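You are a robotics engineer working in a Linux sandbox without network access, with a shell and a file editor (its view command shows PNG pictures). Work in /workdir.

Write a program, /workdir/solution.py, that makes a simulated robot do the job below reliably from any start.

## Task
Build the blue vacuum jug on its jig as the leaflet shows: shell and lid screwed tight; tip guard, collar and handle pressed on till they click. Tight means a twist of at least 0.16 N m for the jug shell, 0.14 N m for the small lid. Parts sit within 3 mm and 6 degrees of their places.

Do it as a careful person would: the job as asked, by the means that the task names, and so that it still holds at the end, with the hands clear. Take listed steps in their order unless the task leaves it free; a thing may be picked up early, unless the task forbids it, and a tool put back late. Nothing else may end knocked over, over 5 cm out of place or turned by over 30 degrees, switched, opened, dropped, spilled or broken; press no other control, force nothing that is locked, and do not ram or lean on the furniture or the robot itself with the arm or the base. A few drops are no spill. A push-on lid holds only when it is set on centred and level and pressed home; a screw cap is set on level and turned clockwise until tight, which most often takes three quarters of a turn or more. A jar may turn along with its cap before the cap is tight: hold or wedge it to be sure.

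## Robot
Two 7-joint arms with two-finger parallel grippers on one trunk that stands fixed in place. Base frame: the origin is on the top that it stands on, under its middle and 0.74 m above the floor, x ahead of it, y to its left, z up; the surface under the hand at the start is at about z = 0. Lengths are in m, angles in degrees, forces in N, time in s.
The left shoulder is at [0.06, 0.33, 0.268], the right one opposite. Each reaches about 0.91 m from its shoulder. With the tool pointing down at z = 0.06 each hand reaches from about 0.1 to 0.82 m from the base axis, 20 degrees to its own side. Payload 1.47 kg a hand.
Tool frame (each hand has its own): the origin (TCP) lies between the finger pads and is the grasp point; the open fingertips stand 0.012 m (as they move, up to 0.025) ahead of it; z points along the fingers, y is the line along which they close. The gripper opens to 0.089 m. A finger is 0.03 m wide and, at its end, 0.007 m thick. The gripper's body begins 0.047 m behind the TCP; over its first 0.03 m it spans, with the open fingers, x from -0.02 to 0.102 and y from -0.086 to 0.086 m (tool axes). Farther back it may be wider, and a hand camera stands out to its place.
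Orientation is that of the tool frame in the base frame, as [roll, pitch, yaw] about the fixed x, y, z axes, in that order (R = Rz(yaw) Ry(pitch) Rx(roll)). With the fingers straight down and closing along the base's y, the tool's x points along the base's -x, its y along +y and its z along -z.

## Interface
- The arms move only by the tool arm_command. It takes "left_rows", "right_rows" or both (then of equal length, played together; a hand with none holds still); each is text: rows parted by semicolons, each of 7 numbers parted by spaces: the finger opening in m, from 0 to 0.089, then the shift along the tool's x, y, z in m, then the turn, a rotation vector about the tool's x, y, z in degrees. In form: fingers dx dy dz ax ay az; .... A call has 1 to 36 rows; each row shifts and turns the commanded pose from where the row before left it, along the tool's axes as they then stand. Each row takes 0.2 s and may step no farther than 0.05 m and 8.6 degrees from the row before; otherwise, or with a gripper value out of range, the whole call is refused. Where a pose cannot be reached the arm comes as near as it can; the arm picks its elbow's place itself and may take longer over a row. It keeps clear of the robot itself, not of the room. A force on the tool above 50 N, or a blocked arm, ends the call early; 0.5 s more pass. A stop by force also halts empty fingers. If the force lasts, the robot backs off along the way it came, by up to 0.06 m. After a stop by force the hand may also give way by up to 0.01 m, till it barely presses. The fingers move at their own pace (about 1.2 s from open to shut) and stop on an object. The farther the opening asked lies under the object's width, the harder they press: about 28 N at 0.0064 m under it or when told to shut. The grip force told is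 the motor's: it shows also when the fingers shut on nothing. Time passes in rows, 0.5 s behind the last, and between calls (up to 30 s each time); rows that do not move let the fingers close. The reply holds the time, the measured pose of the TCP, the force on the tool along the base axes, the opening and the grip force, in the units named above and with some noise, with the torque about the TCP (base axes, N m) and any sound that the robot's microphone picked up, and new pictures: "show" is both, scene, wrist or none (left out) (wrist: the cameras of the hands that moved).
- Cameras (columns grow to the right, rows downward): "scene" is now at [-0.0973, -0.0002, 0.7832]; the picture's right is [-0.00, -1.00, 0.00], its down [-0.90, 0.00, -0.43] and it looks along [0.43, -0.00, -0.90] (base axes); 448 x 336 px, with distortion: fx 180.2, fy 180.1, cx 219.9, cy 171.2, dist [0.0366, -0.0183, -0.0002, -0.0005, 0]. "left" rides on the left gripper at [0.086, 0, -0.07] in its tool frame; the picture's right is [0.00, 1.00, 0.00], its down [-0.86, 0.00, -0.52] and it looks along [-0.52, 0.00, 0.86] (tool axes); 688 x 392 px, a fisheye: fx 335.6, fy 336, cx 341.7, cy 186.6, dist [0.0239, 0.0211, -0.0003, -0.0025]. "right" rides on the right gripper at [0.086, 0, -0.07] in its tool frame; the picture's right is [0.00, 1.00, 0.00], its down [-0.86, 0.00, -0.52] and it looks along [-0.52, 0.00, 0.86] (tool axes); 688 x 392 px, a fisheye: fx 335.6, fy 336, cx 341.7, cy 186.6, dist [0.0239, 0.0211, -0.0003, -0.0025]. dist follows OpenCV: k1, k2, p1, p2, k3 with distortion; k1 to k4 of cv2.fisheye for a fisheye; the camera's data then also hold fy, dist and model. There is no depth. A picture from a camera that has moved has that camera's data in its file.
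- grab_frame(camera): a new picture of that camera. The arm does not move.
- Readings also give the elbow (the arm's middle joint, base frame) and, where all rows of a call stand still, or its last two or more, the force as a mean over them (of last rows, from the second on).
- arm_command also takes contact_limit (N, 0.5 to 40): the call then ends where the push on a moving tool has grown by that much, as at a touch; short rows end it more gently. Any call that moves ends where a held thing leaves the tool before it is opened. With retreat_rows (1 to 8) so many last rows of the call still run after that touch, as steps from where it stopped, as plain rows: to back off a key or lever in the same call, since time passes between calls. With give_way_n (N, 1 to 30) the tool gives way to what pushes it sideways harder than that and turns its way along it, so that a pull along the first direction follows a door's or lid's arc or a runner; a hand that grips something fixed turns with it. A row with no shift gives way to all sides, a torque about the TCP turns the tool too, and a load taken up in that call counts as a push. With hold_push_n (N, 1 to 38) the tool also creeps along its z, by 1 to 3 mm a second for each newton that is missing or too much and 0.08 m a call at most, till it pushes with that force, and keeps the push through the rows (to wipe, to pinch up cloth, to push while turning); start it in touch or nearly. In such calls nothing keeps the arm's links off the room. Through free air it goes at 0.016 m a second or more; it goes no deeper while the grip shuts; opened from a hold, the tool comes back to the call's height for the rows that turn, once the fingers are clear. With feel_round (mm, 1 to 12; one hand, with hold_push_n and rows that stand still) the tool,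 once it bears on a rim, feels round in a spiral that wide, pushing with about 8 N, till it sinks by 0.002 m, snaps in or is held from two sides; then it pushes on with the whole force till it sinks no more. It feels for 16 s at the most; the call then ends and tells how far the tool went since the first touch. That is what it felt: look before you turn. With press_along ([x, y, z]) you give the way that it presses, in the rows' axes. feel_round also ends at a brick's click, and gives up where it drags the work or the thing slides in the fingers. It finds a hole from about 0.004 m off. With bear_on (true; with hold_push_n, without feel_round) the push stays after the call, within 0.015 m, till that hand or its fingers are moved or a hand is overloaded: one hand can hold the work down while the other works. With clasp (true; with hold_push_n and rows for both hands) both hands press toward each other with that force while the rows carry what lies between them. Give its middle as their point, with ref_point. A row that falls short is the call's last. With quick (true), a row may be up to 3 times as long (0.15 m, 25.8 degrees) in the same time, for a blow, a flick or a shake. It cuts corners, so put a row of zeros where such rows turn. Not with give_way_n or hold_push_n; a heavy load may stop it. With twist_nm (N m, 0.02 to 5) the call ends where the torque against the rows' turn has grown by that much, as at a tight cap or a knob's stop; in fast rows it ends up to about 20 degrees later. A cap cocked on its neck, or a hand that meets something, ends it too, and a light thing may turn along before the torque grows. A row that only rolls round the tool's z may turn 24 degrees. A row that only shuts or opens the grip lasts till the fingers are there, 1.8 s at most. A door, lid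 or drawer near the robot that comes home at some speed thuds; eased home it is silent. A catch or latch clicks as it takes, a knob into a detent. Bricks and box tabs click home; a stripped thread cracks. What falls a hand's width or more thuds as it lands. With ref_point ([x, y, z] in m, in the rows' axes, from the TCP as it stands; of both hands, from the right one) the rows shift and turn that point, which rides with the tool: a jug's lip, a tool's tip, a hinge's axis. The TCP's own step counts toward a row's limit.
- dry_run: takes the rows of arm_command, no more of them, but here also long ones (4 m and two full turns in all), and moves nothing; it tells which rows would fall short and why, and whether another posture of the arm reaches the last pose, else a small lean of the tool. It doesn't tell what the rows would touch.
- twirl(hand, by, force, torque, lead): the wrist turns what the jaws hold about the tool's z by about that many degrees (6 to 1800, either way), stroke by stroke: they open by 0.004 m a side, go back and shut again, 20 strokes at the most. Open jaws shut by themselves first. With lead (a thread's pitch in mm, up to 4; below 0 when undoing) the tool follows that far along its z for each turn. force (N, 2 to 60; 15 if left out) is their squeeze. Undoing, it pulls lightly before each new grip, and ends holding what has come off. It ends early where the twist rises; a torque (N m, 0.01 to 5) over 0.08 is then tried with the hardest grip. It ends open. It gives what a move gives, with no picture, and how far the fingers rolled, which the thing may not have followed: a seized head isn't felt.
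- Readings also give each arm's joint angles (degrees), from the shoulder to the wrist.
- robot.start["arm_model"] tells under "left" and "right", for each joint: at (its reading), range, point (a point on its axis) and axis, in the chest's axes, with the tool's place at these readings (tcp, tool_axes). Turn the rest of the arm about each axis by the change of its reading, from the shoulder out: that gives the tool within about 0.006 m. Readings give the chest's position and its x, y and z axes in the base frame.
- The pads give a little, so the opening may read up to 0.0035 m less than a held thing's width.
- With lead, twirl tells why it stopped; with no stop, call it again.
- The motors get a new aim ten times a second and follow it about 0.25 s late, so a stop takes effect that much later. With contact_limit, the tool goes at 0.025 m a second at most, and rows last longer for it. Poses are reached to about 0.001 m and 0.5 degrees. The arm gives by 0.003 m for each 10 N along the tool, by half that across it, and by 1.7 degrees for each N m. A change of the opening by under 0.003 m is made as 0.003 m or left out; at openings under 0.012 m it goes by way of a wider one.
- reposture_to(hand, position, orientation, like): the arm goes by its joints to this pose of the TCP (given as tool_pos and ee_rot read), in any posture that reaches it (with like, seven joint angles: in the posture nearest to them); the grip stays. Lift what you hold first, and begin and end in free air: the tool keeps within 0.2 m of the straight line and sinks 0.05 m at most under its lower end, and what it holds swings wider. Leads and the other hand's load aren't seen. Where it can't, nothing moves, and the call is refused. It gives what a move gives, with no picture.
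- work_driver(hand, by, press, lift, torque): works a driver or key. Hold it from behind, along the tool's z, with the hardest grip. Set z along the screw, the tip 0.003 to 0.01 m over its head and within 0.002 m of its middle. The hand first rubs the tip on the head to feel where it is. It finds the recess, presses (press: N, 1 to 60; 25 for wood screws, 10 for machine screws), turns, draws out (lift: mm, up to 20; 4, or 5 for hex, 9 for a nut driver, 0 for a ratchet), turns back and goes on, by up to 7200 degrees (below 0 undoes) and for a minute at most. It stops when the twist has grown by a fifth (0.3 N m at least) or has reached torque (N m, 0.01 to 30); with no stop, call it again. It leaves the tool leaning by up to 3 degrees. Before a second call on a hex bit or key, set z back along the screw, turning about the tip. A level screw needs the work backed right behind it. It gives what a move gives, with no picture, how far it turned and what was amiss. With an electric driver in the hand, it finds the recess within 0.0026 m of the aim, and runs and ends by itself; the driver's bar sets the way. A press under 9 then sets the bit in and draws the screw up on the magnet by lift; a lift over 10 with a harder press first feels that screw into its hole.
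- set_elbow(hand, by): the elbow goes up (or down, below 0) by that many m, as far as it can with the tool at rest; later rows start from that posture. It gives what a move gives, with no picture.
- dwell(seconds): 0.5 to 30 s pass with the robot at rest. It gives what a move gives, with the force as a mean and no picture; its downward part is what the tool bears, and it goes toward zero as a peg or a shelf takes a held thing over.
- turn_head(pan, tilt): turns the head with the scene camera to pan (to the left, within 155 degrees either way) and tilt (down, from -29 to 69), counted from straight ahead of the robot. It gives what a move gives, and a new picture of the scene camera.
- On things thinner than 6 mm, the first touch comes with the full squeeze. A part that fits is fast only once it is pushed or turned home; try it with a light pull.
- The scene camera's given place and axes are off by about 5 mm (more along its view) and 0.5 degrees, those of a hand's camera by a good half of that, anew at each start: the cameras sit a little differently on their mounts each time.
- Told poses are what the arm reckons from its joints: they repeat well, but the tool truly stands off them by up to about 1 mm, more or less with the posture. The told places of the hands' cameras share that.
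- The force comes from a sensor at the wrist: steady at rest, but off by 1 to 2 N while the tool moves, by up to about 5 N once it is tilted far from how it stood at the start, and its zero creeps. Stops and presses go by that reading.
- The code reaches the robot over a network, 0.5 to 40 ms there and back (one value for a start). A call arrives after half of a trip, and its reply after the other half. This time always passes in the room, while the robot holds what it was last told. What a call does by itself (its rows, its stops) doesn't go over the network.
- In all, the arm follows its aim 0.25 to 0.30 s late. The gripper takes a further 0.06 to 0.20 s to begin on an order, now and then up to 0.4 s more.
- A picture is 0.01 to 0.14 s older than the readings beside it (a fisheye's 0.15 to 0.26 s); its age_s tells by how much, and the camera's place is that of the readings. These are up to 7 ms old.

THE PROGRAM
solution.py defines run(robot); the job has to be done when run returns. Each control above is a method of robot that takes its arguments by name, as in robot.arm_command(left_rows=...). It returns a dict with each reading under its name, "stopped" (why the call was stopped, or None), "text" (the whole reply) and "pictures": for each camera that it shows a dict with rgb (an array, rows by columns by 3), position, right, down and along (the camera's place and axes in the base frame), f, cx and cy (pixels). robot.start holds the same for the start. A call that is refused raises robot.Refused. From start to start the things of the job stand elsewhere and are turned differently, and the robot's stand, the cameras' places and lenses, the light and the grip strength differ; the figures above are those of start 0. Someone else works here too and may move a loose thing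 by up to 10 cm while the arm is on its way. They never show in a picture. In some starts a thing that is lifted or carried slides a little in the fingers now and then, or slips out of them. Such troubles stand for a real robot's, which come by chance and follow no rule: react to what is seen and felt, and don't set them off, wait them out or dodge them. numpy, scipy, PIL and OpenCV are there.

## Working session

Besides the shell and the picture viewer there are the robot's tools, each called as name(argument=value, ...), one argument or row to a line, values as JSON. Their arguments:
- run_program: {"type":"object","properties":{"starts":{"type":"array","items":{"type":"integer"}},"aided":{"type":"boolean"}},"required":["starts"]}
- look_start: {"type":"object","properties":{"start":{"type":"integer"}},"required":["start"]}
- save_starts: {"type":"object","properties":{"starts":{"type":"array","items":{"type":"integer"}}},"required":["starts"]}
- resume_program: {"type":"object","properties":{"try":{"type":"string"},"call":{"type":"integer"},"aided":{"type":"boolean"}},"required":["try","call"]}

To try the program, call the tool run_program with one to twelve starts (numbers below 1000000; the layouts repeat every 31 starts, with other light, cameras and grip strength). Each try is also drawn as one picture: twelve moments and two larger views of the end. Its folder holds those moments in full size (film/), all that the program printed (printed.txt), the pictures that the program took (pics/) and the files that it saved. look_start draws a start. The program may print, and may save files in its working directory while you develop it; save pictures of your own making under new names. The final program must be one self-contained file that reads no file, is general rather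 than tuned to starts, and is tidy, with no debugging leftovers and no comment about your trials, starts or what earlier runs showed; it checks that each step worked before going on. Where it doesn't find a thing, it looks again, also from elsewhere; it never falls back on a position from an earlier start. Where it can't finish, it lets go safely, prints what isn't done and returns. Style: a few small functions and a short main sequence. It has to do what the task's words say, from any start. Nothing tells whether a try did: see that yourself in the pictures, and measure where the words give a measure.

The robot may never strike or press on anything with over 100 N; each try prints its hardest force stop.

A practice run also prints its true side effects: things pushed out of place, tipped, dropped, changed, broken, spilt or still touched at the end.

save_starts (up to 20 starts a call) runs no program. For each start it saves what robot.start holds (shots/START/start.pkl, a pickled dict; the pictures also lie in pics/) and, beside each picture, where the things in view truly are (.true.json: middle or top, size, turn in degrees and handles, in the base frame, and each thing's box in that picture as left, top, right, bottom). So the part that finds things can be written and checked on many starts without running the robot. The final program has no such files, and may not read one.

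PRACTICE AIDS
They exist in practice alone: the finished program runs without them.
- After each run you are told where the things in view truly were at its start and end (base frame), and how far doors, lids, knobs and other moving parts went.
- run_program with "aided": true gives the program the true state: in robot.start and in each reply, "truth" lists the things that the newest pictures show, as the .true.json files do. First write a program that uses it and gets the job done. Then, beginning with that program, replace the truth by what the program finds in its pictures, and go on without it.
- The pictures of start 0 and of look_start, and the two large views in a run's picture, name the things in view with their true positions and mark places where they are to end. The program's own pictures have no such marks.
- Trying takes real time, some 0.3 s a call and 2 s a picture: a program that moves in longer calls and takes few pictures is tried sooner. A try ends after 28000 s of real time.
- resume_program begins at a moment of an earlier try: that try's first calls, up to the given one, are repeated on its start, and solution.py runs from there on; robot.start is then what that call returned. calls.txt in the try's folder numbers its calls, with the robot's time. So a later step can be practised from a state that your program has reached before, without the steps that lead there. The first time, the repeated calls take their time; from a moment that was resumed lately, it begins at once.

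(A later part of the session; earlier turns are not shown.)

```bash
cd /workdir && cat src/5_cell.py src/2_parts.py
```

```text
# ---------------------------------------------------------------- the work cell

SEARCH_ORDER = [JIG, LEAFLET, SHELL, GASKET, RING, STRAINER, LID, COLLAR, CAP, CUSHION, GUARD, STAND, LINER, CUP]
OVERVIEWS = [(0.30, 0.10), (0.30, -0.10), (0.30, 0.38), (0.30, -0.34), (0.47, 0.36), (0.17, 0.12), (0.47, -0.34),
             (0.36, 0.50), (0.17, -0.14), (0.42, 0.0), (0.55, 0.44), (0.55, -0.44), (0.20, 0.48), (0.20, -0.48)]
TILES, TILE = list(itertools.product((0.12, 0.36, 0.58), (-0.46, -0.15, 0.15, 0.46))), np.array([0.16, 0.16, 0.015])
HEAD_POLE = cylinder(Pose([-0.01, 0, 0]), 0.06, 0, 0.9)
HALF_BENCH = 0.63


class Cell:
    """The robot with its latest readings, and where the things on its bench are known to be. `in_work` is the part
    whose place would be in doubt after a trouble, and `engaged` the one that is caught in the jug but not yet home."""

    def __init__(self, robot):
        self.robot, self.readings = robot, dict(robot.start)
        self.arms = [Arm(self, "left"), Arm(self, "right")]
        self.where, self.last = {}, {}
        self.missing = set(SEARCH_ORDER)
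        self.built, self.in_work, self.engaged = [], None, None
        self.heard, self.stopped_at = "", None
        centres, radii = self.arms[0].chain.balls(self.arms[0].joints[None], hand_balls(OPEN))
        self.wall = max(HALF_BENCH - 0.1, (centres[..., 1] + radii).max() + 0.01)

    def call(self, name, **arguments):
        try:
            reply = getattr(self.robot, name)(**arguments)
        except self.robot.Refused as refusal:
            raise Trouble(f"{name} is refused ({refusal})") from refusal
        self.readings.update(reply)
        self.heard += "".join(line for line in reply["text"].splitlines() if line.startswith("heard"))
        return reply

    def enter(self, thing, pose):
        """Note where a thing is. The stand is found with the handle on it."""
        self.where[thing] = pose
        self.missing.discard(thing)
        if thing is STAND:
            self.where[HANDLE] = pose @ ON_STAND

    def lose(self, thing):
        """The thing is no longer known to be where it was."""
        if thing in self.where:
            self.last[thing] = self.where.pop(thing)
        self.missing.add(thing)

    def other(self, arm):
        return self.arms[arm is self.arms[0]]

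    def solids(self, skip=(), where=None):
        """What an arm has to keep clear of. While things are missing, that is all the space they could fill."""
        solids = [thing.solid(pose) for thing, pose in (where or self.where).items() if thing not in skip]
        wall = self.where[JIG].p[1] + HALF_BENCH if JIG in self.where else self.wall
        solids += [HEAD_POLE, lambda points: wall - points[..., 1]]
        if self.missing:
            span = max(thing.span for thing in self.missing) + 0.01
            solids += [cylinder(self.where[part], 0.05, 0, part.shape.height + span) for part in self.built]
            solids.append(lambda points: points[..., 2] - span)
        return solids

    def blinds(self, *but):
        return [thing.solid(pose) for thing, pose in self.where.items() if thing not in but]

    def park(self, arm):
        """Bring an arm to its rest, unless it holds something."""
        rests = [Pose([x, y * arm.outward, 0.36], tool_down(0)) for x, y in ((0.33, 0.36), (0.38, 0.30))]
        for _ in range(3):
            if arm.load or any(norm(arm.pose.p - rest.p) < 0.01 or arm.go([[rest]]) for rest in rests):
                return
            arm.withdraw()
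        raise Trouble(f"the {arm.side} arm finds no way to its rest")

    def park_both(self):
        for arm in sorted(self.arms, key=lambda arm: arm.pose.p[2]):
            self.park(arm)

    def overview(self, spot, views):
        """Add a picture from above that spot to the views, if a hand gets there."""
        arm = self.arms[bool(spot[1] < 0)]
        self.park(self.other(arm))
        for lean in (-31, -15, -45):
            tools = [tool_down(yaw, lean) for yaw in (0, 180)]
            if arm.go([[Pose([*spot, 0] - R @ CAMERA.apply(0.45 * UP), R)] for R in tools]):
                views.append(arm.look())
                for thing in self.where:
                    self.mark(thing, views[-1:])
                return

    def search(self, things, least):
        """Look from above one spot after another, `least` of them at least, till the things are found."""
        views = []
        for spot in OVERVIEWS:
            self.overview(spot, views)
            if len(views) >= least and self.identify(things, views):
                break
        self.park_both()
        if not self.missing.isdisjoint([JIG, LEAFLET]):
            raise Trouble("the jig or the leaflet is not found")

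    def mark(self, thing, views):
        for view in views:
            if thing is LEAFLET:
                view.blinds.append(thing.solid(self.where[thing]))
            elif thing is not CUP:
                view.claim(thing.shape, self.where[thing])

    def hints(self, thing):
        """Places worth a look for a thing that others may hide: the cup under the liner, the leaflet behind the jig."""
        if thing is CUP and LINER in self.where:
            return [Pose(self.where[LINER].p * [1, 1, 0])]
        if thing is LEAFLET and JIG in self.where:
            return [Pose(self.where[JIG].p + [0.19, aside, 0]) for aside in (-0.08, 0, 0.08)]
        return []

    def identify(self, things, views):
        """Enter those of the missing things that the views show; tells whether that was all of them."""
        for thing in [thing for thing in things if thing in self.missing]:
            hints = self.hints(thing)
            pose = find(thing, views, hints)
            if pose and min(norm((thing.middle(pose) - view.pose.p)[:2]) for view in views) > 0.2:
                self.overview(thing.middle(pose)[:2], views)
                pose = find(thing, views, hints)
            if pose:
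                self.enter(thing, thing.settled(pose))
                self.mark(thing, views)
        return self.missing.isdisjoint(things)

    def mask(self, view):
        """Leave the arms' columns and the known things on the bench out of a picture."""
        for arm in self.arms:
            view.claim(COLUMN, Pose(arm.shoulder * [1, 1, 0]))
        for thing, pose in self.where.items():
            if thing not in (JIG, *self.built):
                (view.claim if thing in (LEAFLET, SHELL, LINER, HANDLE) else view.discount)(thing.shape, pose)
        return view

    def look_around(self, point, distance):
        """Pictures of a place from up to four sides; from lower down if one hand looks at what the other holds."""
        views, arms = [], sorted((arm for arm in self.arms if not arm.load), key=lambda arm: norm(arm.shoulder - point))
        leans = (0, -15) if len(arms) == 2 else (35, 15, 0)
        for yaw in heading(point - arms[0].shoulder) + np.array([-135, -45, 45, 135]):
            tools = [tool_down(yaw + aside, lean) for lean in leans for aside in (0, -20, 20)]
            for arm, away in itertools.product(arms, distance + np.array([0, 0.05, 0.1, 0.18])):
                self.park(self.other(arm))
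                if arm.go([[Pose(point - R @ CAMERA.apply([0, -0.1 * away, away]), R)] for R in tools]):
                    if arm.opening < OPEN:
                        arm.fingers(OPEN)
                    views.append(arm.look(self.blinds()))
                    views[-1].claim(hand_shape(arm.width), arm.pose)
                    break
        return views

    def review(self, parts):
        """Where a hand was stopped, something may have been moved into its way: see which parts are still in place."""
        if self.stopped_at is not None:
            place, self.stopped_at = self.stopped_at * [1, 1, 0], None
            views = self.look_around(place, 0.25)
            self.park_both()
            for part in [part for part in parts if part in self.where and views]:
                if confirm(part, self.where[part], views)[0] < 0.55 * part.least(self.where[part]):
                    self.lose(part)

    def scan(self, thing, middle, half, hints):
        """The rating and the pose of what looks most like the thing, with its lowest point in a box."""
        views = [self.mask(view) for view in self.look_around(middle + thing.span / 4 * UP, 0.2 + half[0] / 3)]
        if len(views) < 2:
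            return 0, None
        poses = [view.locate(thing, hint, 0.003) for hint in hints for view in views]
        poses += hunt(thing, views, np.maximum(middle - half, [-1, -1, 0]), middle + half)
        poses = [fit_all(thing.shape, pose, views) for pose in poses]
        solids = [*self.blinds(STAND, LEAFLET), lambda points: points[..., 2]]
        return max(((rating(thing, pose, views, solids), pose) for pose in poses), key=lambda rated: rated[0])

    def recover(self, thing, places=()):
        """Hunt for a thing that may lie any way up: in the places given as (middle, half size, poses worth a try),
        then near where it last was, then all over the bench. What looks like it gets a closer look."""
        jig = self.where[JIG]
        last = thing.middle(self.last.get(thing, jig))[:2]
        spots = [last, *sorted(np.array(TILES) + [0, jig.p[1]], key=lambda spot: norm(spot - last))]
        best, found = 0.6 * thing.likely, None
        for middle, half, hints in [*places, *((np.append(spot, TILE[2]), TILE, []) for spot in spots)]:
            score, pose = self.scan(thing, middle, half, hints)
            if score > 0.6 * thing.likely:
                lowest = thing.middle(pose) - thing.shape.depth(pose.R) * UP
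                closer = self.scan(thing, lowest, np.array([0.015, 0.015, 0.006]), [pose])
                score, pose = closer if closer[0] > 0.75 * score else (0.75 * score, pose)
            if score > best:
                best, found = score, pose
            if best > thing.likely:
                break
        self.park_both()
        if not found:
            raise Trouble(f"the {thing.name} is not found")
        self.enter(thing, thing.settled(found))

    def study_jig(self, arm, stations):
        """Pictures of the jig from the stations, each given as a heading and a height of the tool."""
        self.park(self.other(arm))
        jig, views = self.where[JIG], []
        for yaw, height in stations:
            yaw += heading(jig.p - arm.shoulder)
            for up in (0, 0.03, 0.08):
                if arm.go([[Pose(jig.p + (height + up) * UP, tool_down(yaw + d))] for d in (0, -20, 20)]):
                    views.append(arm.look(self.blinds(JIG)))
                    break
        return views

    def get_ready(self):
        """Find all things, and find out how each hand's camera sits on its mount."""
        for arm in self.arms:
            arm.rise(0.38 - arm.pose.p[2])
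        self.search([JIG, LEAFLET], least=2)
        views = {arm: self.study_jig(arm, [(-45, 0.2), (135, 0.2)]) for arm in self.arms}
        for arm in self.arms:
            arm.mount, self.where[JIG] = calibrate(views[arm], self.where[JIG])
        self.lose(LEAFLET)
        self.search(SEARCH_ORDER, least=4)
        for thing in [thing for thing in SEARCH_ORDER if thing in self.missing]:
            self.recover(thing)
        for arm in self.arms:
            views[arm] += self.study_jig(arm, [(90, 0.075), (-90, 0.075)])
            arm.mount, self.where[JIG] = calibrate(views[arm], self.where[JIG])


# ---------------------------------------------------------------- the things on the bench

def smooth(*corners):
    """A rounded run of a section through the given (radius, height) corners."""
    radii, heights = np.array(corners, float).T
    steps = np.linspace(heights[0], heights[-1], int((heights[-1] - heights[0]) / 2))
    return list(zip(PchipInterpolator(heights, radii)(steps), steps))


def tube(inner, outer, height):
    section = [(inner, 0), (outer, 0), (outer, height), (inner, height)]
    return Shape(section, rims=section[1:])


def oblong(x0, x1, half, z):
    return [(x1, -half, z), (x0, -half, z), (x0, half, z), (x1, half, z), (x1, -half, z)]


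def lying(height, tilt):
    return Pose([0, 0, height * MM], turn("y", tilt))


@dataclass(eq=False)
class Thing:
    """What a thing looks like. A tint is the log colour from above less the bench's, as brightness, blue and green;
    `sheen` widens it. `tumbled` lists other ways to rest than upright, each with its tint. `plain` is the least share
    of its edges that a picture of it shows, and `likely` the likeness that ends a hunt for it. Where edges of the jug
    could pass for it, `core` gives the radius and height of a circle inside it, and how blue that may look."""
    name: str
    shape: Shape
    tint: tuple
    sheen: float = 1.0
    tumbled: tuple = ()
    headings: range = range(1)
    plain: float = 0.55
    likely: float = 0.34
    reversible: bool = False
    core: tuple = ()

    @property
    def span(self):
        """How high it may stand, any way up."""
        return max(self.shape.height, min(2 * self.shape.radius, 0.09))

    def middle(self, pose):
        return pose.apply(self.shape.middle)

    def least(self, pose):
        return self.plain * (0.73 if pose.tilt > 45 else 1)

    def settled(self, pose):
        """The plainest pose that looks like the given one: level and on the bench where it nearly is."""
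        middle = self.middle(pose)
        if len(self.headings) == 1:
            axis = pose.R[:, 2] * (-1 if self.reversible and pose.tilt > 90 else 1)
            pose = Pose(R=turn("z", heading(axis)) @ turn("y", math.degrees(math.acos(axis[2]))))
        R = turn("z", pose.yaw) if pose.tilt < 3 else pose.R
        if middle[2] < self.shape.depth(R) + 2.5 * MM:
            middle[2] = self.shape.depth(R)
        return Pose(middle - R @ self.shape.middle, R)

    def solid(self, pose):
        if self is LEAFLET:
            return polyhedron(pose, [(-0.866, 0, 0.5, 0.004), (1, 0, 0, 0.2), (0, 1, 0, 0.217), (0, -1, 0, 0.217),
                                     (0, 0, 1, 0.27)])
        return self.shape.at(pose)


ANY_WAY, NEARLY = range(0, 360, 5), range(-9, 10, 3)
LEAFLET = Thing("leaflet", Shape(
    lines=[[(153, -210, 265), (0, -210, 0), (0, 210, 0), (153, 210, 265)]]), (0.3, 0.2, 0.03), sheen=2,
    headings=range(-12, 13, 4))
JIG = Thing("jig", Shape(
    blocks=[[(-60, 60), (-60, 60), (0, 12)], [(-12, 12), (-82, 82), (0, 3)]],
    lines=[oblong(-60, 60, 60, 12)] + [[(y, x, z) for x, y, z in oblong(s * 82.3, s * 62, 12, 3)[:4]]
                                       for s in (-1, 1)]),
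    (0.62, 0.39, 0.02), headings=range(-40, 41, 5))
CUP = Thing("cup", Shape(
    [(7, 0), (40.7, 0), (40.7, 33), (36.5, 33), (36.5, 12), (7, 12)],
    rims=[(40.7, 0), (40.7, 33), (36.5, 33)]), (-0.57, 0.44, 0), sheen=2, plain=0.5)
STAND = Thing("handle stand", Shape(
    blocks=[[(-37, 37), (-20, 20), (0, 4)], [(9.5, 23.4), (-7.8, 7.8), (0, 103)], [(-34, -18), (-9, 9), (0, 14)]],
    lines=[oblong(-36.8, 36.8, 20, 4)] + [[(x, y, 10), (x, y, 103)] for x in (9.5, 23.4) for y in (-7.8, 7.8)]),
    (-0.38, 0.36, -0.01), sheen=1.5, headings=ANY_WAY)
CAP = Thing("base cap", Shape(
    [(0, 0), (18, 0), (18, 7), (38, 7), (38, 0), (44, 0), (44, 12), (39.5, 12), (39.5, 20), (37.2, 20), (37.2, 10),
     (0, 10)], rims=[(44, 12), (39.5, 20.1), (37.2, 20.1), (37.2, 10.3), (42, 0), (38, 0), (18, 0), (13, 0)]),
    (0.29, 0.47, -0.05))
GUARD = Thing("tip guard", tube(4.8, 7.45, 11.1), (-0.36, -0.39, -0.28), sheen=3, plain=0.3, reversible=True)
CUSHION = Thing("cushion", tube(7.9, 18.1, 11.7), (-0.49, 0.35, -0.01), reversible=True)
LINER = Thing("liner", Shape(
    [(0, 0), (3.5, 0), (3.5, 8), *smooth((24, 8), (29, 14), (34, 23), (34.8, 30), (34.8, 68), (31.8, 86), (26.2, 100),
                                         (19.2, 111)), (19.2, 135.8), (15.3, 135.8), (15.3, 100), (0, 100)],
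    rims=[(19.2, 135.8), (15.3, 135.8)]),
    (-0.45, 0.54, -0.11), sheen=1.5, likely=0.18,
    tumbled=((lying(35.5, 92), (0.12, 0.41, -0.04)), (lying(26.5, 75.2), (0.12, 0.41, -0.04))))
GASKET = Thing("gasket", Shape(
    [(19.2, 0), (22.2, 0), (22.2, 11), (14.6, 11), (14.6, 8.5), (19.2, 8.5)],
    rims=[(19.2, 0), (22.2, 0), (22.2, 11), (14.6, 11)]), (0.07, 0.22, 0))
SHELL = Thing("shell", Shape(
    [(42, 0), *smooth((44, 0), (44.2, 30), (43.4, 60), (41.2, 85), (36.8, 104), (30.3, 120.7)),
     (25.2, 120.7), (25.2, 136.4), (22.5, 136.4), (22.5, 117), (33, 104), (40, 60)],
    rims=[(44, 0), (41.8, 0), (30.3, 120.7), (25.2, 136.4), (22.5, 136.4)]),
    (-0.31, 0.77, 0.02), sheen=2, likely=0.2, tumbled=((lying(47.7, 93.6), (0.52, 0.69, 0.04)),))
RING = Thing("trim ring", Shape(
    [(26.3, 0), (31, 0), (31, 4.3), (26.3, 4.3)], rims=[(26.3, 4.3), (31, 4.3)]),
    (0.14, 0.07, -0.01), reversible=True, core=(28.6, 2.2, 0.68))
COLLAR = Thing("collar", Shape(
    [(26, 0), (30.6, 0), (29.7, 8), (29.7, 35), (22.5, 35), (22.5, 14), (15.5, 14), (15.5, 11), (26, 11)],
    rims=[(30.6, 0.2), (29.7, 35), (22.5, 35), (26, 0)],
    blocks=[[(-44, -28), (-7.8, 7.8), (12, 25)], [(20, 38), (-7, 7), (27, 36)]],
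    lines=[[(25.4, -15.5, 35), (43.9, 0, 35.6), (25.4, 15.5, 35)], oblong(-44, -30, 7.9, 25.1)[:4],
           oblong(-40.7, -32.5, 4.1, 25.1)]), (-0.14, 0.38, -0.05), headings=ANY_WAY)
HANDLE = Thing("handle", Shape(
    blocks=[[(-10, 27), (-6.5, 6.5), (105.8, 114)], [(-26, -19.5), (-6.5, 6.5), (16, 97)],
            [(-19.5, -10), (-6.5, 6.5), (97, 106.5)], [(17, 24.1), (-3.6, 3.6), (95, 106)]],
    lines=[oblong(-26.3, -19.3, 6.9, 16), [(27.3, y, z) for z, y, _ in oblong(106, 114.1, 6.9, 0)],
           oblong(16.8, 24.3, 3.8, 94.7), *([(x, y, 94.7), (x, y, 105)] for x in (16.8, 24.3) for y in (-3.8, 3.8))],
    spine=[(26.7, 0, 110), *(circle(22, 0, 24)[6:13, [0, 2, 1]] + [-1, 0, 88]), (-23, 0, 16)]),
    (-0.38, 0.36, -0.01), headings=ANY_WAY, plain=0.7, likely=0.3)
STRAINER = Thing("strainer", Shape(
    [(0, 0), (13, 0), (14, 40), (21.2, 40), (21.2, 42), (12.5, 42), (12, 2), (0, 2)],
    rims=[(13, 0), (21.2, 42), (12.5, 42)]), (-0.3, -0.4, 0.17), sheen=4, core=(17, 41, 0.35))
LID = Thing("lid", Shape(
    [(0, 0), (21, 0), (21, 13), (30.1, 13), (30.1, 25), (0, 25)], rims=[(30.1, 14.5), (30.1, 25.1), (20, 0)],
    blocks=[[(-44, 3), (-7, 7), (25, 27)], [(-44, -30), (-7, 7), (27, 31)]],
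    lines=[[(-40, -7, 31.3), (3.7, -7, 27), (3.7, 7, 27), (-40, 7, 31.3)], [(-44.3, -3, 31.3), (-44.3, 3, 31.3)]]),
    (0.67, 0.57, 0.02), headings=ANY_WAY)
IN_CUP, ON_STAND = Pose(4.5 * MM * UP), Pose([-3.8 * MM, 0, 0])
PEG = np.array([20.4 * MM, 0, 0])
```

```bash
cd /workdir && cat src/4_arms.py
```

```text
# ---------------------------------------------------------------- arms

CAMERA = Pose([0.086, 0, -0.07], turn("y", -31) @ turn("z", 90))
COLUMN = Shape([(0, 0), (68, 0), (80, 35), (80, 100), (62, 135), (62, 320), (0, 320)], rims=[(62, 320)])
GIRTH = np.array([(0, -0.034, 0, 0.018), (0, 0.034, 0, 0.018)])  # the robot keeps these balls off its columns too
PADS = 18
LONGEST_LEG, LOADED_LEG = np.array([50, 50, 50, 50, 30, 30, 70]), 0.08
BENDING = 0.25 * MM
POSTURES = np.array([[-0.7 * swing, -10, swing, 130, 0, 55, 0] for swing in (0, -30, 30, -60, 60)], float)


def finger_reach(opening):
    """How far the fingertips stand ahead of the TCP; the jaws swing on 55 mm links."""
    return math.sqrt(0.055 ** 2 - (opening / 2 - 0.009) ** 2) - 0.030


def hand_balls(opening, load=None):
    """Balls (x, y, z, radius; tool frame) that cover the hand, those of the pads first and those of its load last."""
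    tip, half = finger_reach(opening), opening / 2
    balls = [(x, s * (half + r), tip - back, r) for s in (-1, 1) for x in (-0.011, 0, 0.011)
             for back, r in ((0.004, 0.004), (0.016, 0.006), (0.030, 0.007))]
    for s in (-1, 1):
        balls += [(0, s * (half + 0.014), tip - 0.047, 0.014), (0, s * (half + 0.030), tip - 0.070, 0.013)]
        balls += [(x, s * 0.042, -0.059, 0.013) for x in (-0.015, 0.015)]
        balls += [(0, s * 0.022, z, 0.034) for z in (-0.080, -0.120)]
    balls += [(-0.04, 0, -0.098, 0.026), (0.055, 0, -0.105, 0.015), (0.088, 0, -0.080, 0.024)]
    balls += [(0, 0, z, 0.046) for z in (-0.170, -0.215, -0.255)]
    return np.vstack([balls, load.balls]) if load else np.array(balls)


def gap(balls, pose, solids):
    """The least gap between the solids and balls that ride with the pose."""
    return min((solid(pose.apply(balls[:, :3])) - balls[:, 3]).min() for solid in solids)


def lifted(tool, height):
    """The tool raised by that much. Near an arm's column, which bulges, it is drawn outward too."""
    away = (tool.p - [0.06, math.copysign(0.33, tool.p[1]), 0]) * [1, 1, 0]
    return tool.shifted(height * (UP + away / norm(away) * np.clip((0.15 - norm(away)) / 0.09, 0, 0.5)))


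def hand_shape(opening):
    """The fingers and the hand's body, as far as they stand in the camera's way."""
    tip, half = finger_reach(opening) / MM, opening / 2 / MM
    finger = [(16, half + 0.5, half + 9, tip - 45, tip + 1), (13, half + 4, half + 18, tip - 60, tip - 7),
              (17, max(half - 14, 0), half + 42, -75, tip - 42), (36, 0, 57, -150, -45)]
    return Shape(blocks=[[(-x, x), sorted((s * inner, s * outer)), (back, front)]
                         for x, inner, outer, back, front in finger for s in (-1, 1)])


@dataclass
class Load:
    """A part in the hand, how it is held and its pose in the tool frame. `cost` tells how awkward the grip is, `rest`
    is how the part can be set down from it, and `swing` how far it may swing (radians)."""
    part: Thing
    hold: "Hold"
    pose: Pose
    cost: float = 0.0
    rest: Pose = field(default_factory=Pose)
    sighting: Sighting = None
    swing: float = 0.0

    @property
    def balls(self):
        points = np.vstack(self.part.shape.hulls)
        points = self.pose.apply(points[np.linspace(0, len(points) - 1, 60).astype(int)])
        return np.column_stack([points, 2 * MM + self.swing * norm(points)])


class Chain:
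    """Kinematics of one arm, for many postures at a time (joint angles in degrees)."""

    def __init__(self, model, chest):
        self.zero, self.range = np.array(model["at"]), np.array(model["range"])
        self.points = np.array(model["point"] + [model["tcp"]]) + chest
        self.axes = np.array(model["axis"]) / norm(model["axis"])[:, None]
        self.tool = np.array(model["tool_axes"]).T

    def forward(self, q):
        """Tool places and axes, and the joints' places and axes."""
        R, p = np.tile(np.eye(3), (len(q), 1, 1)), np.tile(self.points[0], (len(q), 1))
        places, axes = [], []
        for i, angle in enumerate(np.radians(q - self.zero).T[..., None, None]):
            places.append(p)
            axes.append(R @ self.axes[i])
            cross = np.cross(np.eye(3), self.axes[i])
            R = R @ (np.eye(3) + np.sin(angle) * cross + (1 - np.cos(angle)) * (cross @ cross))
            p = p + R @ (self.points[i + 1] - self.points[i])
        return p, R @ self.tool, np.stack(places, 1), np.stack(axes, 1)

    def solve(self, poses, seeds, steps=25):
        """Postures near the seeds that reach the poses, and which of them do. Joint 3 stays as seeded."""
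        goal_p, goal_R = np.array([g.p for g in poses]), np.array([g.R for g in poses])
        q = np.array(seeds, float)
        for _ in range(steps):
            p, R, places, axes = self.forward(q)
            error = np.hstack([goal_p - p, 0.3 * Rotation.from_matrix(goal_R @ R.transpose(0, 2, 1)).as_rotvec()])
            J = np.concatenate([np.cross(axes, p[:, None] - places), 0.3 * axes], 2)
            J[:, 2] = 0
            step = (J @ np.linalg.solve(J.transpose(0, 2, 1) @ J + 1e-4 * np.eye(6), error[..., None]))[..., 0]
            q += np.degrees(step) * np.minimum(1, 0.6 / (abs(step).max(1, keepdims=True) + 1e-9))
            q[:, ::2] = wrap(q[:, ::2])
        return q, (norm(error) < 0.5 * MM) & (self.slack(q) > 1)

    def slack(self, q):
        return np.minimum(q - self.range[:, 0], self.range[:, 1] - q).min(1)

    def balls(self, q, hand):
        """Centres of balls that cover hand, wrist, forearm, elbow and upper arm, and their radii."""
        p, R, places, axes = self.forward(q)
        shoulder, elbow, wrist = places[:, 1], places[:, 3], places[:, 4]
        along = np.sign(((elbow - wrist) * axes[:, 4]).sum(1, keepdims=True)) * axes[:, 4]
        links = [wrist + k * along for k in (0, 0.08, 0.16, 0.24)]
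        links += [elbow + k * axes[:, 3] for k in (-0.07, 0, 0.07)]
        links += [shoulder + k * (places[:, 2] - shoulder) for k in (0.65, 0.35)]
        centres = np.concatenate([p[:, None] + hand[:, :3] @ R.transpose(0, 2, 1), np.stack(links, 1)], 1)
        return centres, np.append(hand[:, 3], [0.062] * len(links))


class Arm:
    """One arm: its readings, its camera, straight moves of the tool and planned moves by the joints."""

    def __init__(self, cell, side):
        self.cell, self.side = cell, side
        self.chain = Chain(cell.robot.start["arm_model"][side], cell.robot.start["chest position"])
        self.shoulder = self.chain.points[0]
        self.outward = 1 if side == "left" else -1
        self.opening = OPEN
        self.aimed = self.pose
        self.mount = Pose()
        self.load = None
        self.shunned, self.trail = np.full((1, 7), 999.0), []

    def reading(self, name):
        return self.cell.readings[f"{self.side}_{name}"]

    @property
    def pose(self):
        return Pose(self.reading("tool_pos"), turn("xyz", self.reading("ee_rot")))

    @property
    def joints(self):
        return np.array(self.reading("joint angles"))

    @property
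    def wound(self):
        """How far the wrist is turned clockwise from the middle of its range."""
        return -self.outward * self.joints[6]

    @property
    def width(self):
        return self.reading("grip_width")

    @property
    def force(self):
        return np.array(self.reading("force"))

    @property
    def load_pose(self):
        return self.pose @ self.load.pose

    def rows(self, poses):
        """One row for each of the poses. Rows count from the commanded pose, `aimed`."""
        steps = [a.inverse() @ b for a, b in zip([self.aimed, *poses], poses)]
        rows = [(self.opening, *step.p, *Rotation.from_matrix(step.R).as_rotvec(degrees=True)) for step in steps]
        return {f"{self.side}_rows": "; ".join(" ".join(f"{value:.6f}" for value in row) for row in rows)}

    def can_follow(self, poses):
        """Whether the robot would let the tool go on through the poses. If not, this posture is shunned from now on."""
        short = "fall short" in self.cell.robot.dry_run(**self.rows(poses))["text"]
        if short:
            self.shun(self.joints)
        return not short

    def follow(self, poses, **options):
        """Lead the tool through the poses. A push that is held meanwhile goes downward, however the tool leans."""
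        if "hold_push_n" in options and self.aimed.tilt < 170:
            options["press_along"] = (-self.aimed.R[2]).tolist()
        reply = self.cell.call("arm_command", **self.rows(poses), **options)
        way, self.aimed = poses[-1].p - self.aimed.p, poses[-1]
        if "on the row's line" in reply["text"]:
            self.aimed = self.aimed.shifted(way * (way @ (self.pose.p - self.aimed.p)) / max(way @ way, 1e-12))
        elif "hold_push_n" in options and not reply["stopped"]:
            self.aimed = Pose(self.pose.p, self.aimed.R)
        elif reply["stopped"] or norm(self.pose.p - self.aimed.p) > 0.005 + MM * norm(self.force):
            self.aimed = self.pose
            why = reply["stopped"] or "it fell short"
            if "twist_nm" not in options or "left the tool" in why or "its limit" in why:
                self.halt(why)
        return reply

    def halt(self, why):
        """The arm runs on a little after a stop, and further rows count from where it comes to rest."""
        self.cell.call("dwell", seconds=0.5)
        self.aimed, self.cell.stopped_at = self.pose, self.pose.p
        raise Trouble(f"the {self.side} hand did not get there ({why})")

    def wait(self, rows=1, **options):
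        return self.follow([self.aimed] * rows, **options)

    def fingers(self, opening):
        self.opening = float(np.clip(opening, 0, OPEN))
        self.wait(2)

    def move(self, goal, step=0.02, **options):
        """Move the tool along a straight line; tells whether a touch ended the move."""
        now = self.aimed
        by = np.append(goal.p - now.p, Rotation.from_matrix(goal.R @ now.R.T).as_rotvec(degrees=True))
        count = int(np.clip(math.ceil(max(norm(by[:3]) / step, norm(by[3:]) / 6)), 1, 36))
        return bool(self.follow([nudged(now, by * (k + 1) / count) for k in range(count)], **options)["stopped"])

    def rise(self, height, step=0.02, **options):
        return self.move(self.aimed.shifted(height * UP), step, **options)

    def ease(self):
        """Take back a push that was held through a call."""
        self.wait(8, hold_push_n=1, give_way_n=1)

    def press(self, force, done):
        """Bear down step by step, up to that force or till `done(how far the tool has sunk)`, then ease off.
        The arm bends outward under the push, so its aim is led inward against that."""
        start, slack = self.pose.p, self.force
        inward = (self.shoulder - start) * [1, 1, 0] / norm((self.shoulder - start)[:2])
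        while (self.force - slack)[2] < force and not done(start[2] - self.pose.p[2]):
            aside = (start - self.pose.p + BENDING * (self.force - slack)) * [0.7, 0.7, 0]
            depth = np.clip((force - (self.force - slack)[2]) * BENDING, MM, 2 * MM)
            self.move(self.aimed.shifted(aside + depth * (0.4 * inward - UP)))
        self.move(Pose([*start[:2], self.pose.p[2] + 0.5 * MM], self.aimed.R), step=0.003)

    def twist(self, about, degrees, rate=6, **options):
        """Turn the tool clockwise about the vertical through a point; tells whether a torque ended the turn."""
        count = math.ceil(abs(degrees) / rate)
        poses = [self.aimed.spun(-degrees * (k + 1) / count, about) for k in range(count)]
        return bool(self.follow(poses, **options)["stopped"])

    def settle(self, goal, point=(0, 0, 0)):
        """Move to the goal, and correct what the arm's sag and coarse steps leave over at a point of the tool frame."""
        self.move(goal)
        miss = goal.apply(point) - self.pose.apply(point)
        if abs(miss).max() > 0.65 * MM:
            self.move(goal.shifted(miss.round(3) * (abs(miss) > 0.65 * MM)))

    def grasp(self, load, pose):
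        """Shut the fingers on a part that lies at `pose`; they centre it between them."""
        self.load = replace(load)
        self.fingers(load.hold.width - load.hold.squeeze)
        self.load.pose = load.pose.shifted(self.pose.inverse().apply((pose @ load.pose.inverse()).p) * [1, 0, 1])
        self.check_grip()

    def holds(self):
        """Whether the fingers stand and press as they should on the part that they took."""
        if not self.load:
            return False
        if self.reading("gripper_force") < 1:
            self.wait(3)
        hold = self.load.hold
        return -min(0.0035, 0.8 * hold.squeeze) < self.width - hold.width < 0.003 and self.reading("gripper_force") > 1

    def check_grip(self):
        if not self.holds():
            raise Trouble(f"the fingers stand at {self.width / MM:.1f} mm, not at {self.load.hold.width / MM:.1f}")

    def release(self):
        self.cell.last[self.load.part] = self.load_pose
        opening, self.load = self.load.hold.width + 0.009, None
        self.fingers(opening)

    def withdraw(self):
        """Draw the hand back along its fingers, or upward where there is no room behind it."""
        goals = [self.aimed.backed(back).shifted(up * UP) for back, up in ((0.057, 0), (0.04, 0.04), (0, 0.057))]
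        rooms = np.minimum(self.room_at(goals, self.cell.solids([self.cell.in_work])), 0.002)
        for room, goal in sorted(zip(rooms, goals), key=lambda pair: -pair[0]):
            if room > rooms.max() - 0.004 and self.can_follow([goal]):
                self.move(self.aimed.shifted(0.2 * (goal.p - self.aimed.p)), step=0.004)
                self.move(goal)
                return

    def look(self, blinds=()):
        picture = self.wait(show="wrist")["pictures"][self.side]
        return View(picture, self.mount, [hand_shape(self.width).at(self.pose), *blinds])

    def room(self, q, solids, opening=None, load=None):
        """For each posture, the least gap to the solids, the bench and the robot itself."""
        hand, bare = hand_balls(self.width if opening is None else opening, load or self.load), len(hand_balls(OPEN))
        centres, radii = self.chain.balls(q, np.vstack([GIRTH, hand]))
        column = COLUMN.distance(centres[:, :len(hand) + 4] - self.shoulder * [1, 1, 0]) - radii[:len(hand) + 4]
        centres, radii = centres[:, 2:], radii[2:]
        gaps = np.min([solid(centres) for solid in solids], 0) - radii
        above = (centres[..., 2] - radii)[:, :bare]
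        above[:, :PADS] += np.where(above[:, :PADS] > -2 * MM, 1, 0)
        other = self.cell.other(self)
        others, other_radii = other.chain.balls(other.joints[None], hand_balls(OPEN, other.load)[PADS:])
        between = (norm(centres[:, PADS:, None] - others[0]) - radii[PADS:, None] - other_radii).min((1, 2))
        beside = (cylinder(Pose(other.shoulder), 0.085, -0.3, 0.05)(centres) - radii).min(1)
        return np.min([gaps.min(1), above.min(1), column.min(1), between - 0.03, beside - 0.01], 0)

    def room_at(self, poses, solids):
        """The room that the arm would have at each of the poses, going there from its present posture."""
        q, good = self.chain.solve(poses, [self.joints] * len(poses))
        return np.where(good, self.room(q, solids), -1)

    def shun(self, posture):
        self.shunned = np.vstack([self.shunned, posture])

    def allowed(self, q):
        """Which postures are neither folded far back nor like one that has not worked."""
        return (q[:, 1] > -60) & (abs(q[:, None, :6] - self.shunned[:, :6]).max(2).min(1) > 5)

    def options(self, ways, solids, opening=None, load=None):
        """Rank the postures in which the arm can go each way (a list of tool poses) without a touch.

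        Returns (cost, index of the way, posture at its first pose), the cheapest first."""
        index = np.repeat(np.arange(len(ways)), len(POSTURES))
        wrists = np.array([way[0].p - 0.25 * way[0].R[:, 2] for way in ways])[index] - self.shoulder
        q = np.tile(POSTURES, (len(ways), 1))
        q[:, 0] -= self.outward * np.degrees(np.arctan2(wrists[:, 1], wrists[:, 0]))
        cost, first = abs(q[:, 2]) / 60, None
        for k in range(len(ways[0])):
            before = q
            q, good = self.chain.solve([ways[i][k] for i in index], q, steps=12 if k else 35)
            room = self.room(q, solids, opening, load)
            good &= (room > 0.002) & self.allowed(q) & ((k == 0) | (abs(q - before).max(1) < 70))
            cost = cost + np.maximum(0, 1 - room / 0.025) ** 2 * 8 + np.maximum(0, 1 - self.chain.slack(q) / 25) * 2
            cost = cost + np.maximum(0, 1 - q[:, 3] / 60) * 4 + np.maximum(0, -45 - q[:, 1]) / 5 + abs(q[:, 6]) / 200
            first = (first if k else q)[good]
            q, cost, index = q[good], cost[good], index[good]
            if not len(q):
                return []
        return [(cost[i], index[i], first[i]) for i in np.argsort(cost)]

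    def route(self, goal, solids, swing=0.2):
        """The postures of a clear way from the present one to `goal`, a low one with a load; empty if there is none.
        The postures that the arm has lately come through are among those tried."""
        ends, solids = np.array([self.joints, goal]), [*solids, lambda points: points[..., 2]]
        places, axes = self.chain.forward(ends)[:2]
        back = (places[0] - places[1]) * [1, 1, 0] / (norm((places[0] - places[1])[:2]) + MM)
        shifts = [aside + z * UP for z in (0.05, 0.12, 0.22) for aside in (np.zeros(3), *circle(0.07, 0, 4))]
        shifts += [k * back + z * UP for k in (0.09, 0.14) for z in (0.01, -0.06, -0.12)] * bool(self.load)
        poses = [Pose(p + by, R) for p, R in zip(places, axes) for by in shifts]
        vias, good = self.chain.solve(poses, np.repeat(ends, len(shifts), 0), steps=15)
        rests = [[pan, lift - 25, 0, 115 - lift, 0, 65 + 2 * lift, ends[:, 6].mean()]
                 for pan in (0, 30, 60) for lift in (-5, 10)]
        nodes = np.vstack([ends, vias[good], rests, *self.trail[-12:]])
        load = self.load and replace(self.load, swing=swing)
        gaps = self.room(nodes, solids, load=load)
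        usable = (gaps > 0.015) & self.allowed(nodes) | (np.arange(len(nodes)) < 2)
        nodes, gaps = nodes[usable], np.minimum(0.02, gaps[usable] - 0.003)
        heights = self.chain.forward(nodes)[0][:, 2] * bool(load)
        lengths = norm((nodes[:, None] - nodes) * [1, 1, 1, 1, 0.4, 0.6, 0.2]) + 25
        costs = lengths * (1 + ((heights[:, None] + heights) / 0.3) ** 4)
        clear = set()
        while True:
            total, before = dijkstra(costs, indices=0, return_predecessors=True)
            if total[1] == np.inf:
                return []
            path = [1]
            while path[0]:
                path.insert(0, before[path[0]])
            for a, b in set(zip(path, path[1:])) - clear:
                t = np.linspace(0, 1, 5 + int(abs(nodes[a] - nodes[b]).max() / 2))
                along = np.clip(np.minimum(t, 1 - t) * lengths[a, b] / 60 - 0.3, 0, 1)
                wanted = along * 0.02 + (1 - along) * np.where(t < 0.5, gaps[a], gaps[b])
                if (self.room(nodes[a] + np.outer(t, nodes[b] - nodes[a]), solids, load=load) >= wanted).all():
                    clear.add((a, b))
                else:
                    costs[a, b] = np.inf
            if clear.issuperset(zip(path, path[1:])):
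                return list(nodes[path])

    def legs(self, path):
        """Postures along the path, so close that the tool neither strays far between them nor flings a load."""
        for a, b in zip(path, path[1:]):
            carried = norm(np.subtract(*self.chain.forward(np.array([a, b]))[0])) * bool(self.load)
            yield from np.linspace(a, b, 2 + int(max(*abs((b - a) / LONGEST_LEG), carried / LOADED_LEG)))[1:]

    def travel(self, goal, solids):
        """Go by the joints to the posture `goal`; tells whether it got there."""
        path = self.route(goal, solids) or self.route(goal, solids, swing=0.05)
        self.trail += path[:-1]
        for q in self.legs(path):
            pose = Pose(*(part[0] for part in self.chain.forward(q[None])[:2]))
            try:
                reply = self.cell.call("reposture_to", hand=self.side, position=pose.p.tolist(), like=q.tolist(),
                                       orientation=Rotation.from_matrix(pose.R).as_euler("xyz", degrees=True).tolist())
            except Trouble:
                self.shun(q)
                return False
            self.aimed = pose
            if reply["stopped"] or norm(self.force) > 20:
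                self.shun(goal)
                self.halt(reply["stopped"] or "it touches something")
        return bool(path)

    def go(self, ways, skip=()):
        """Go to the first pose of the best of the ways that can be reached; returns that way, or None."""
        for _, index, q in self.options(ways, self.cell.solids(skip))[:8]:
            if self.travel(q, self.cell.solids()):
                return ways[index]
        return None
```

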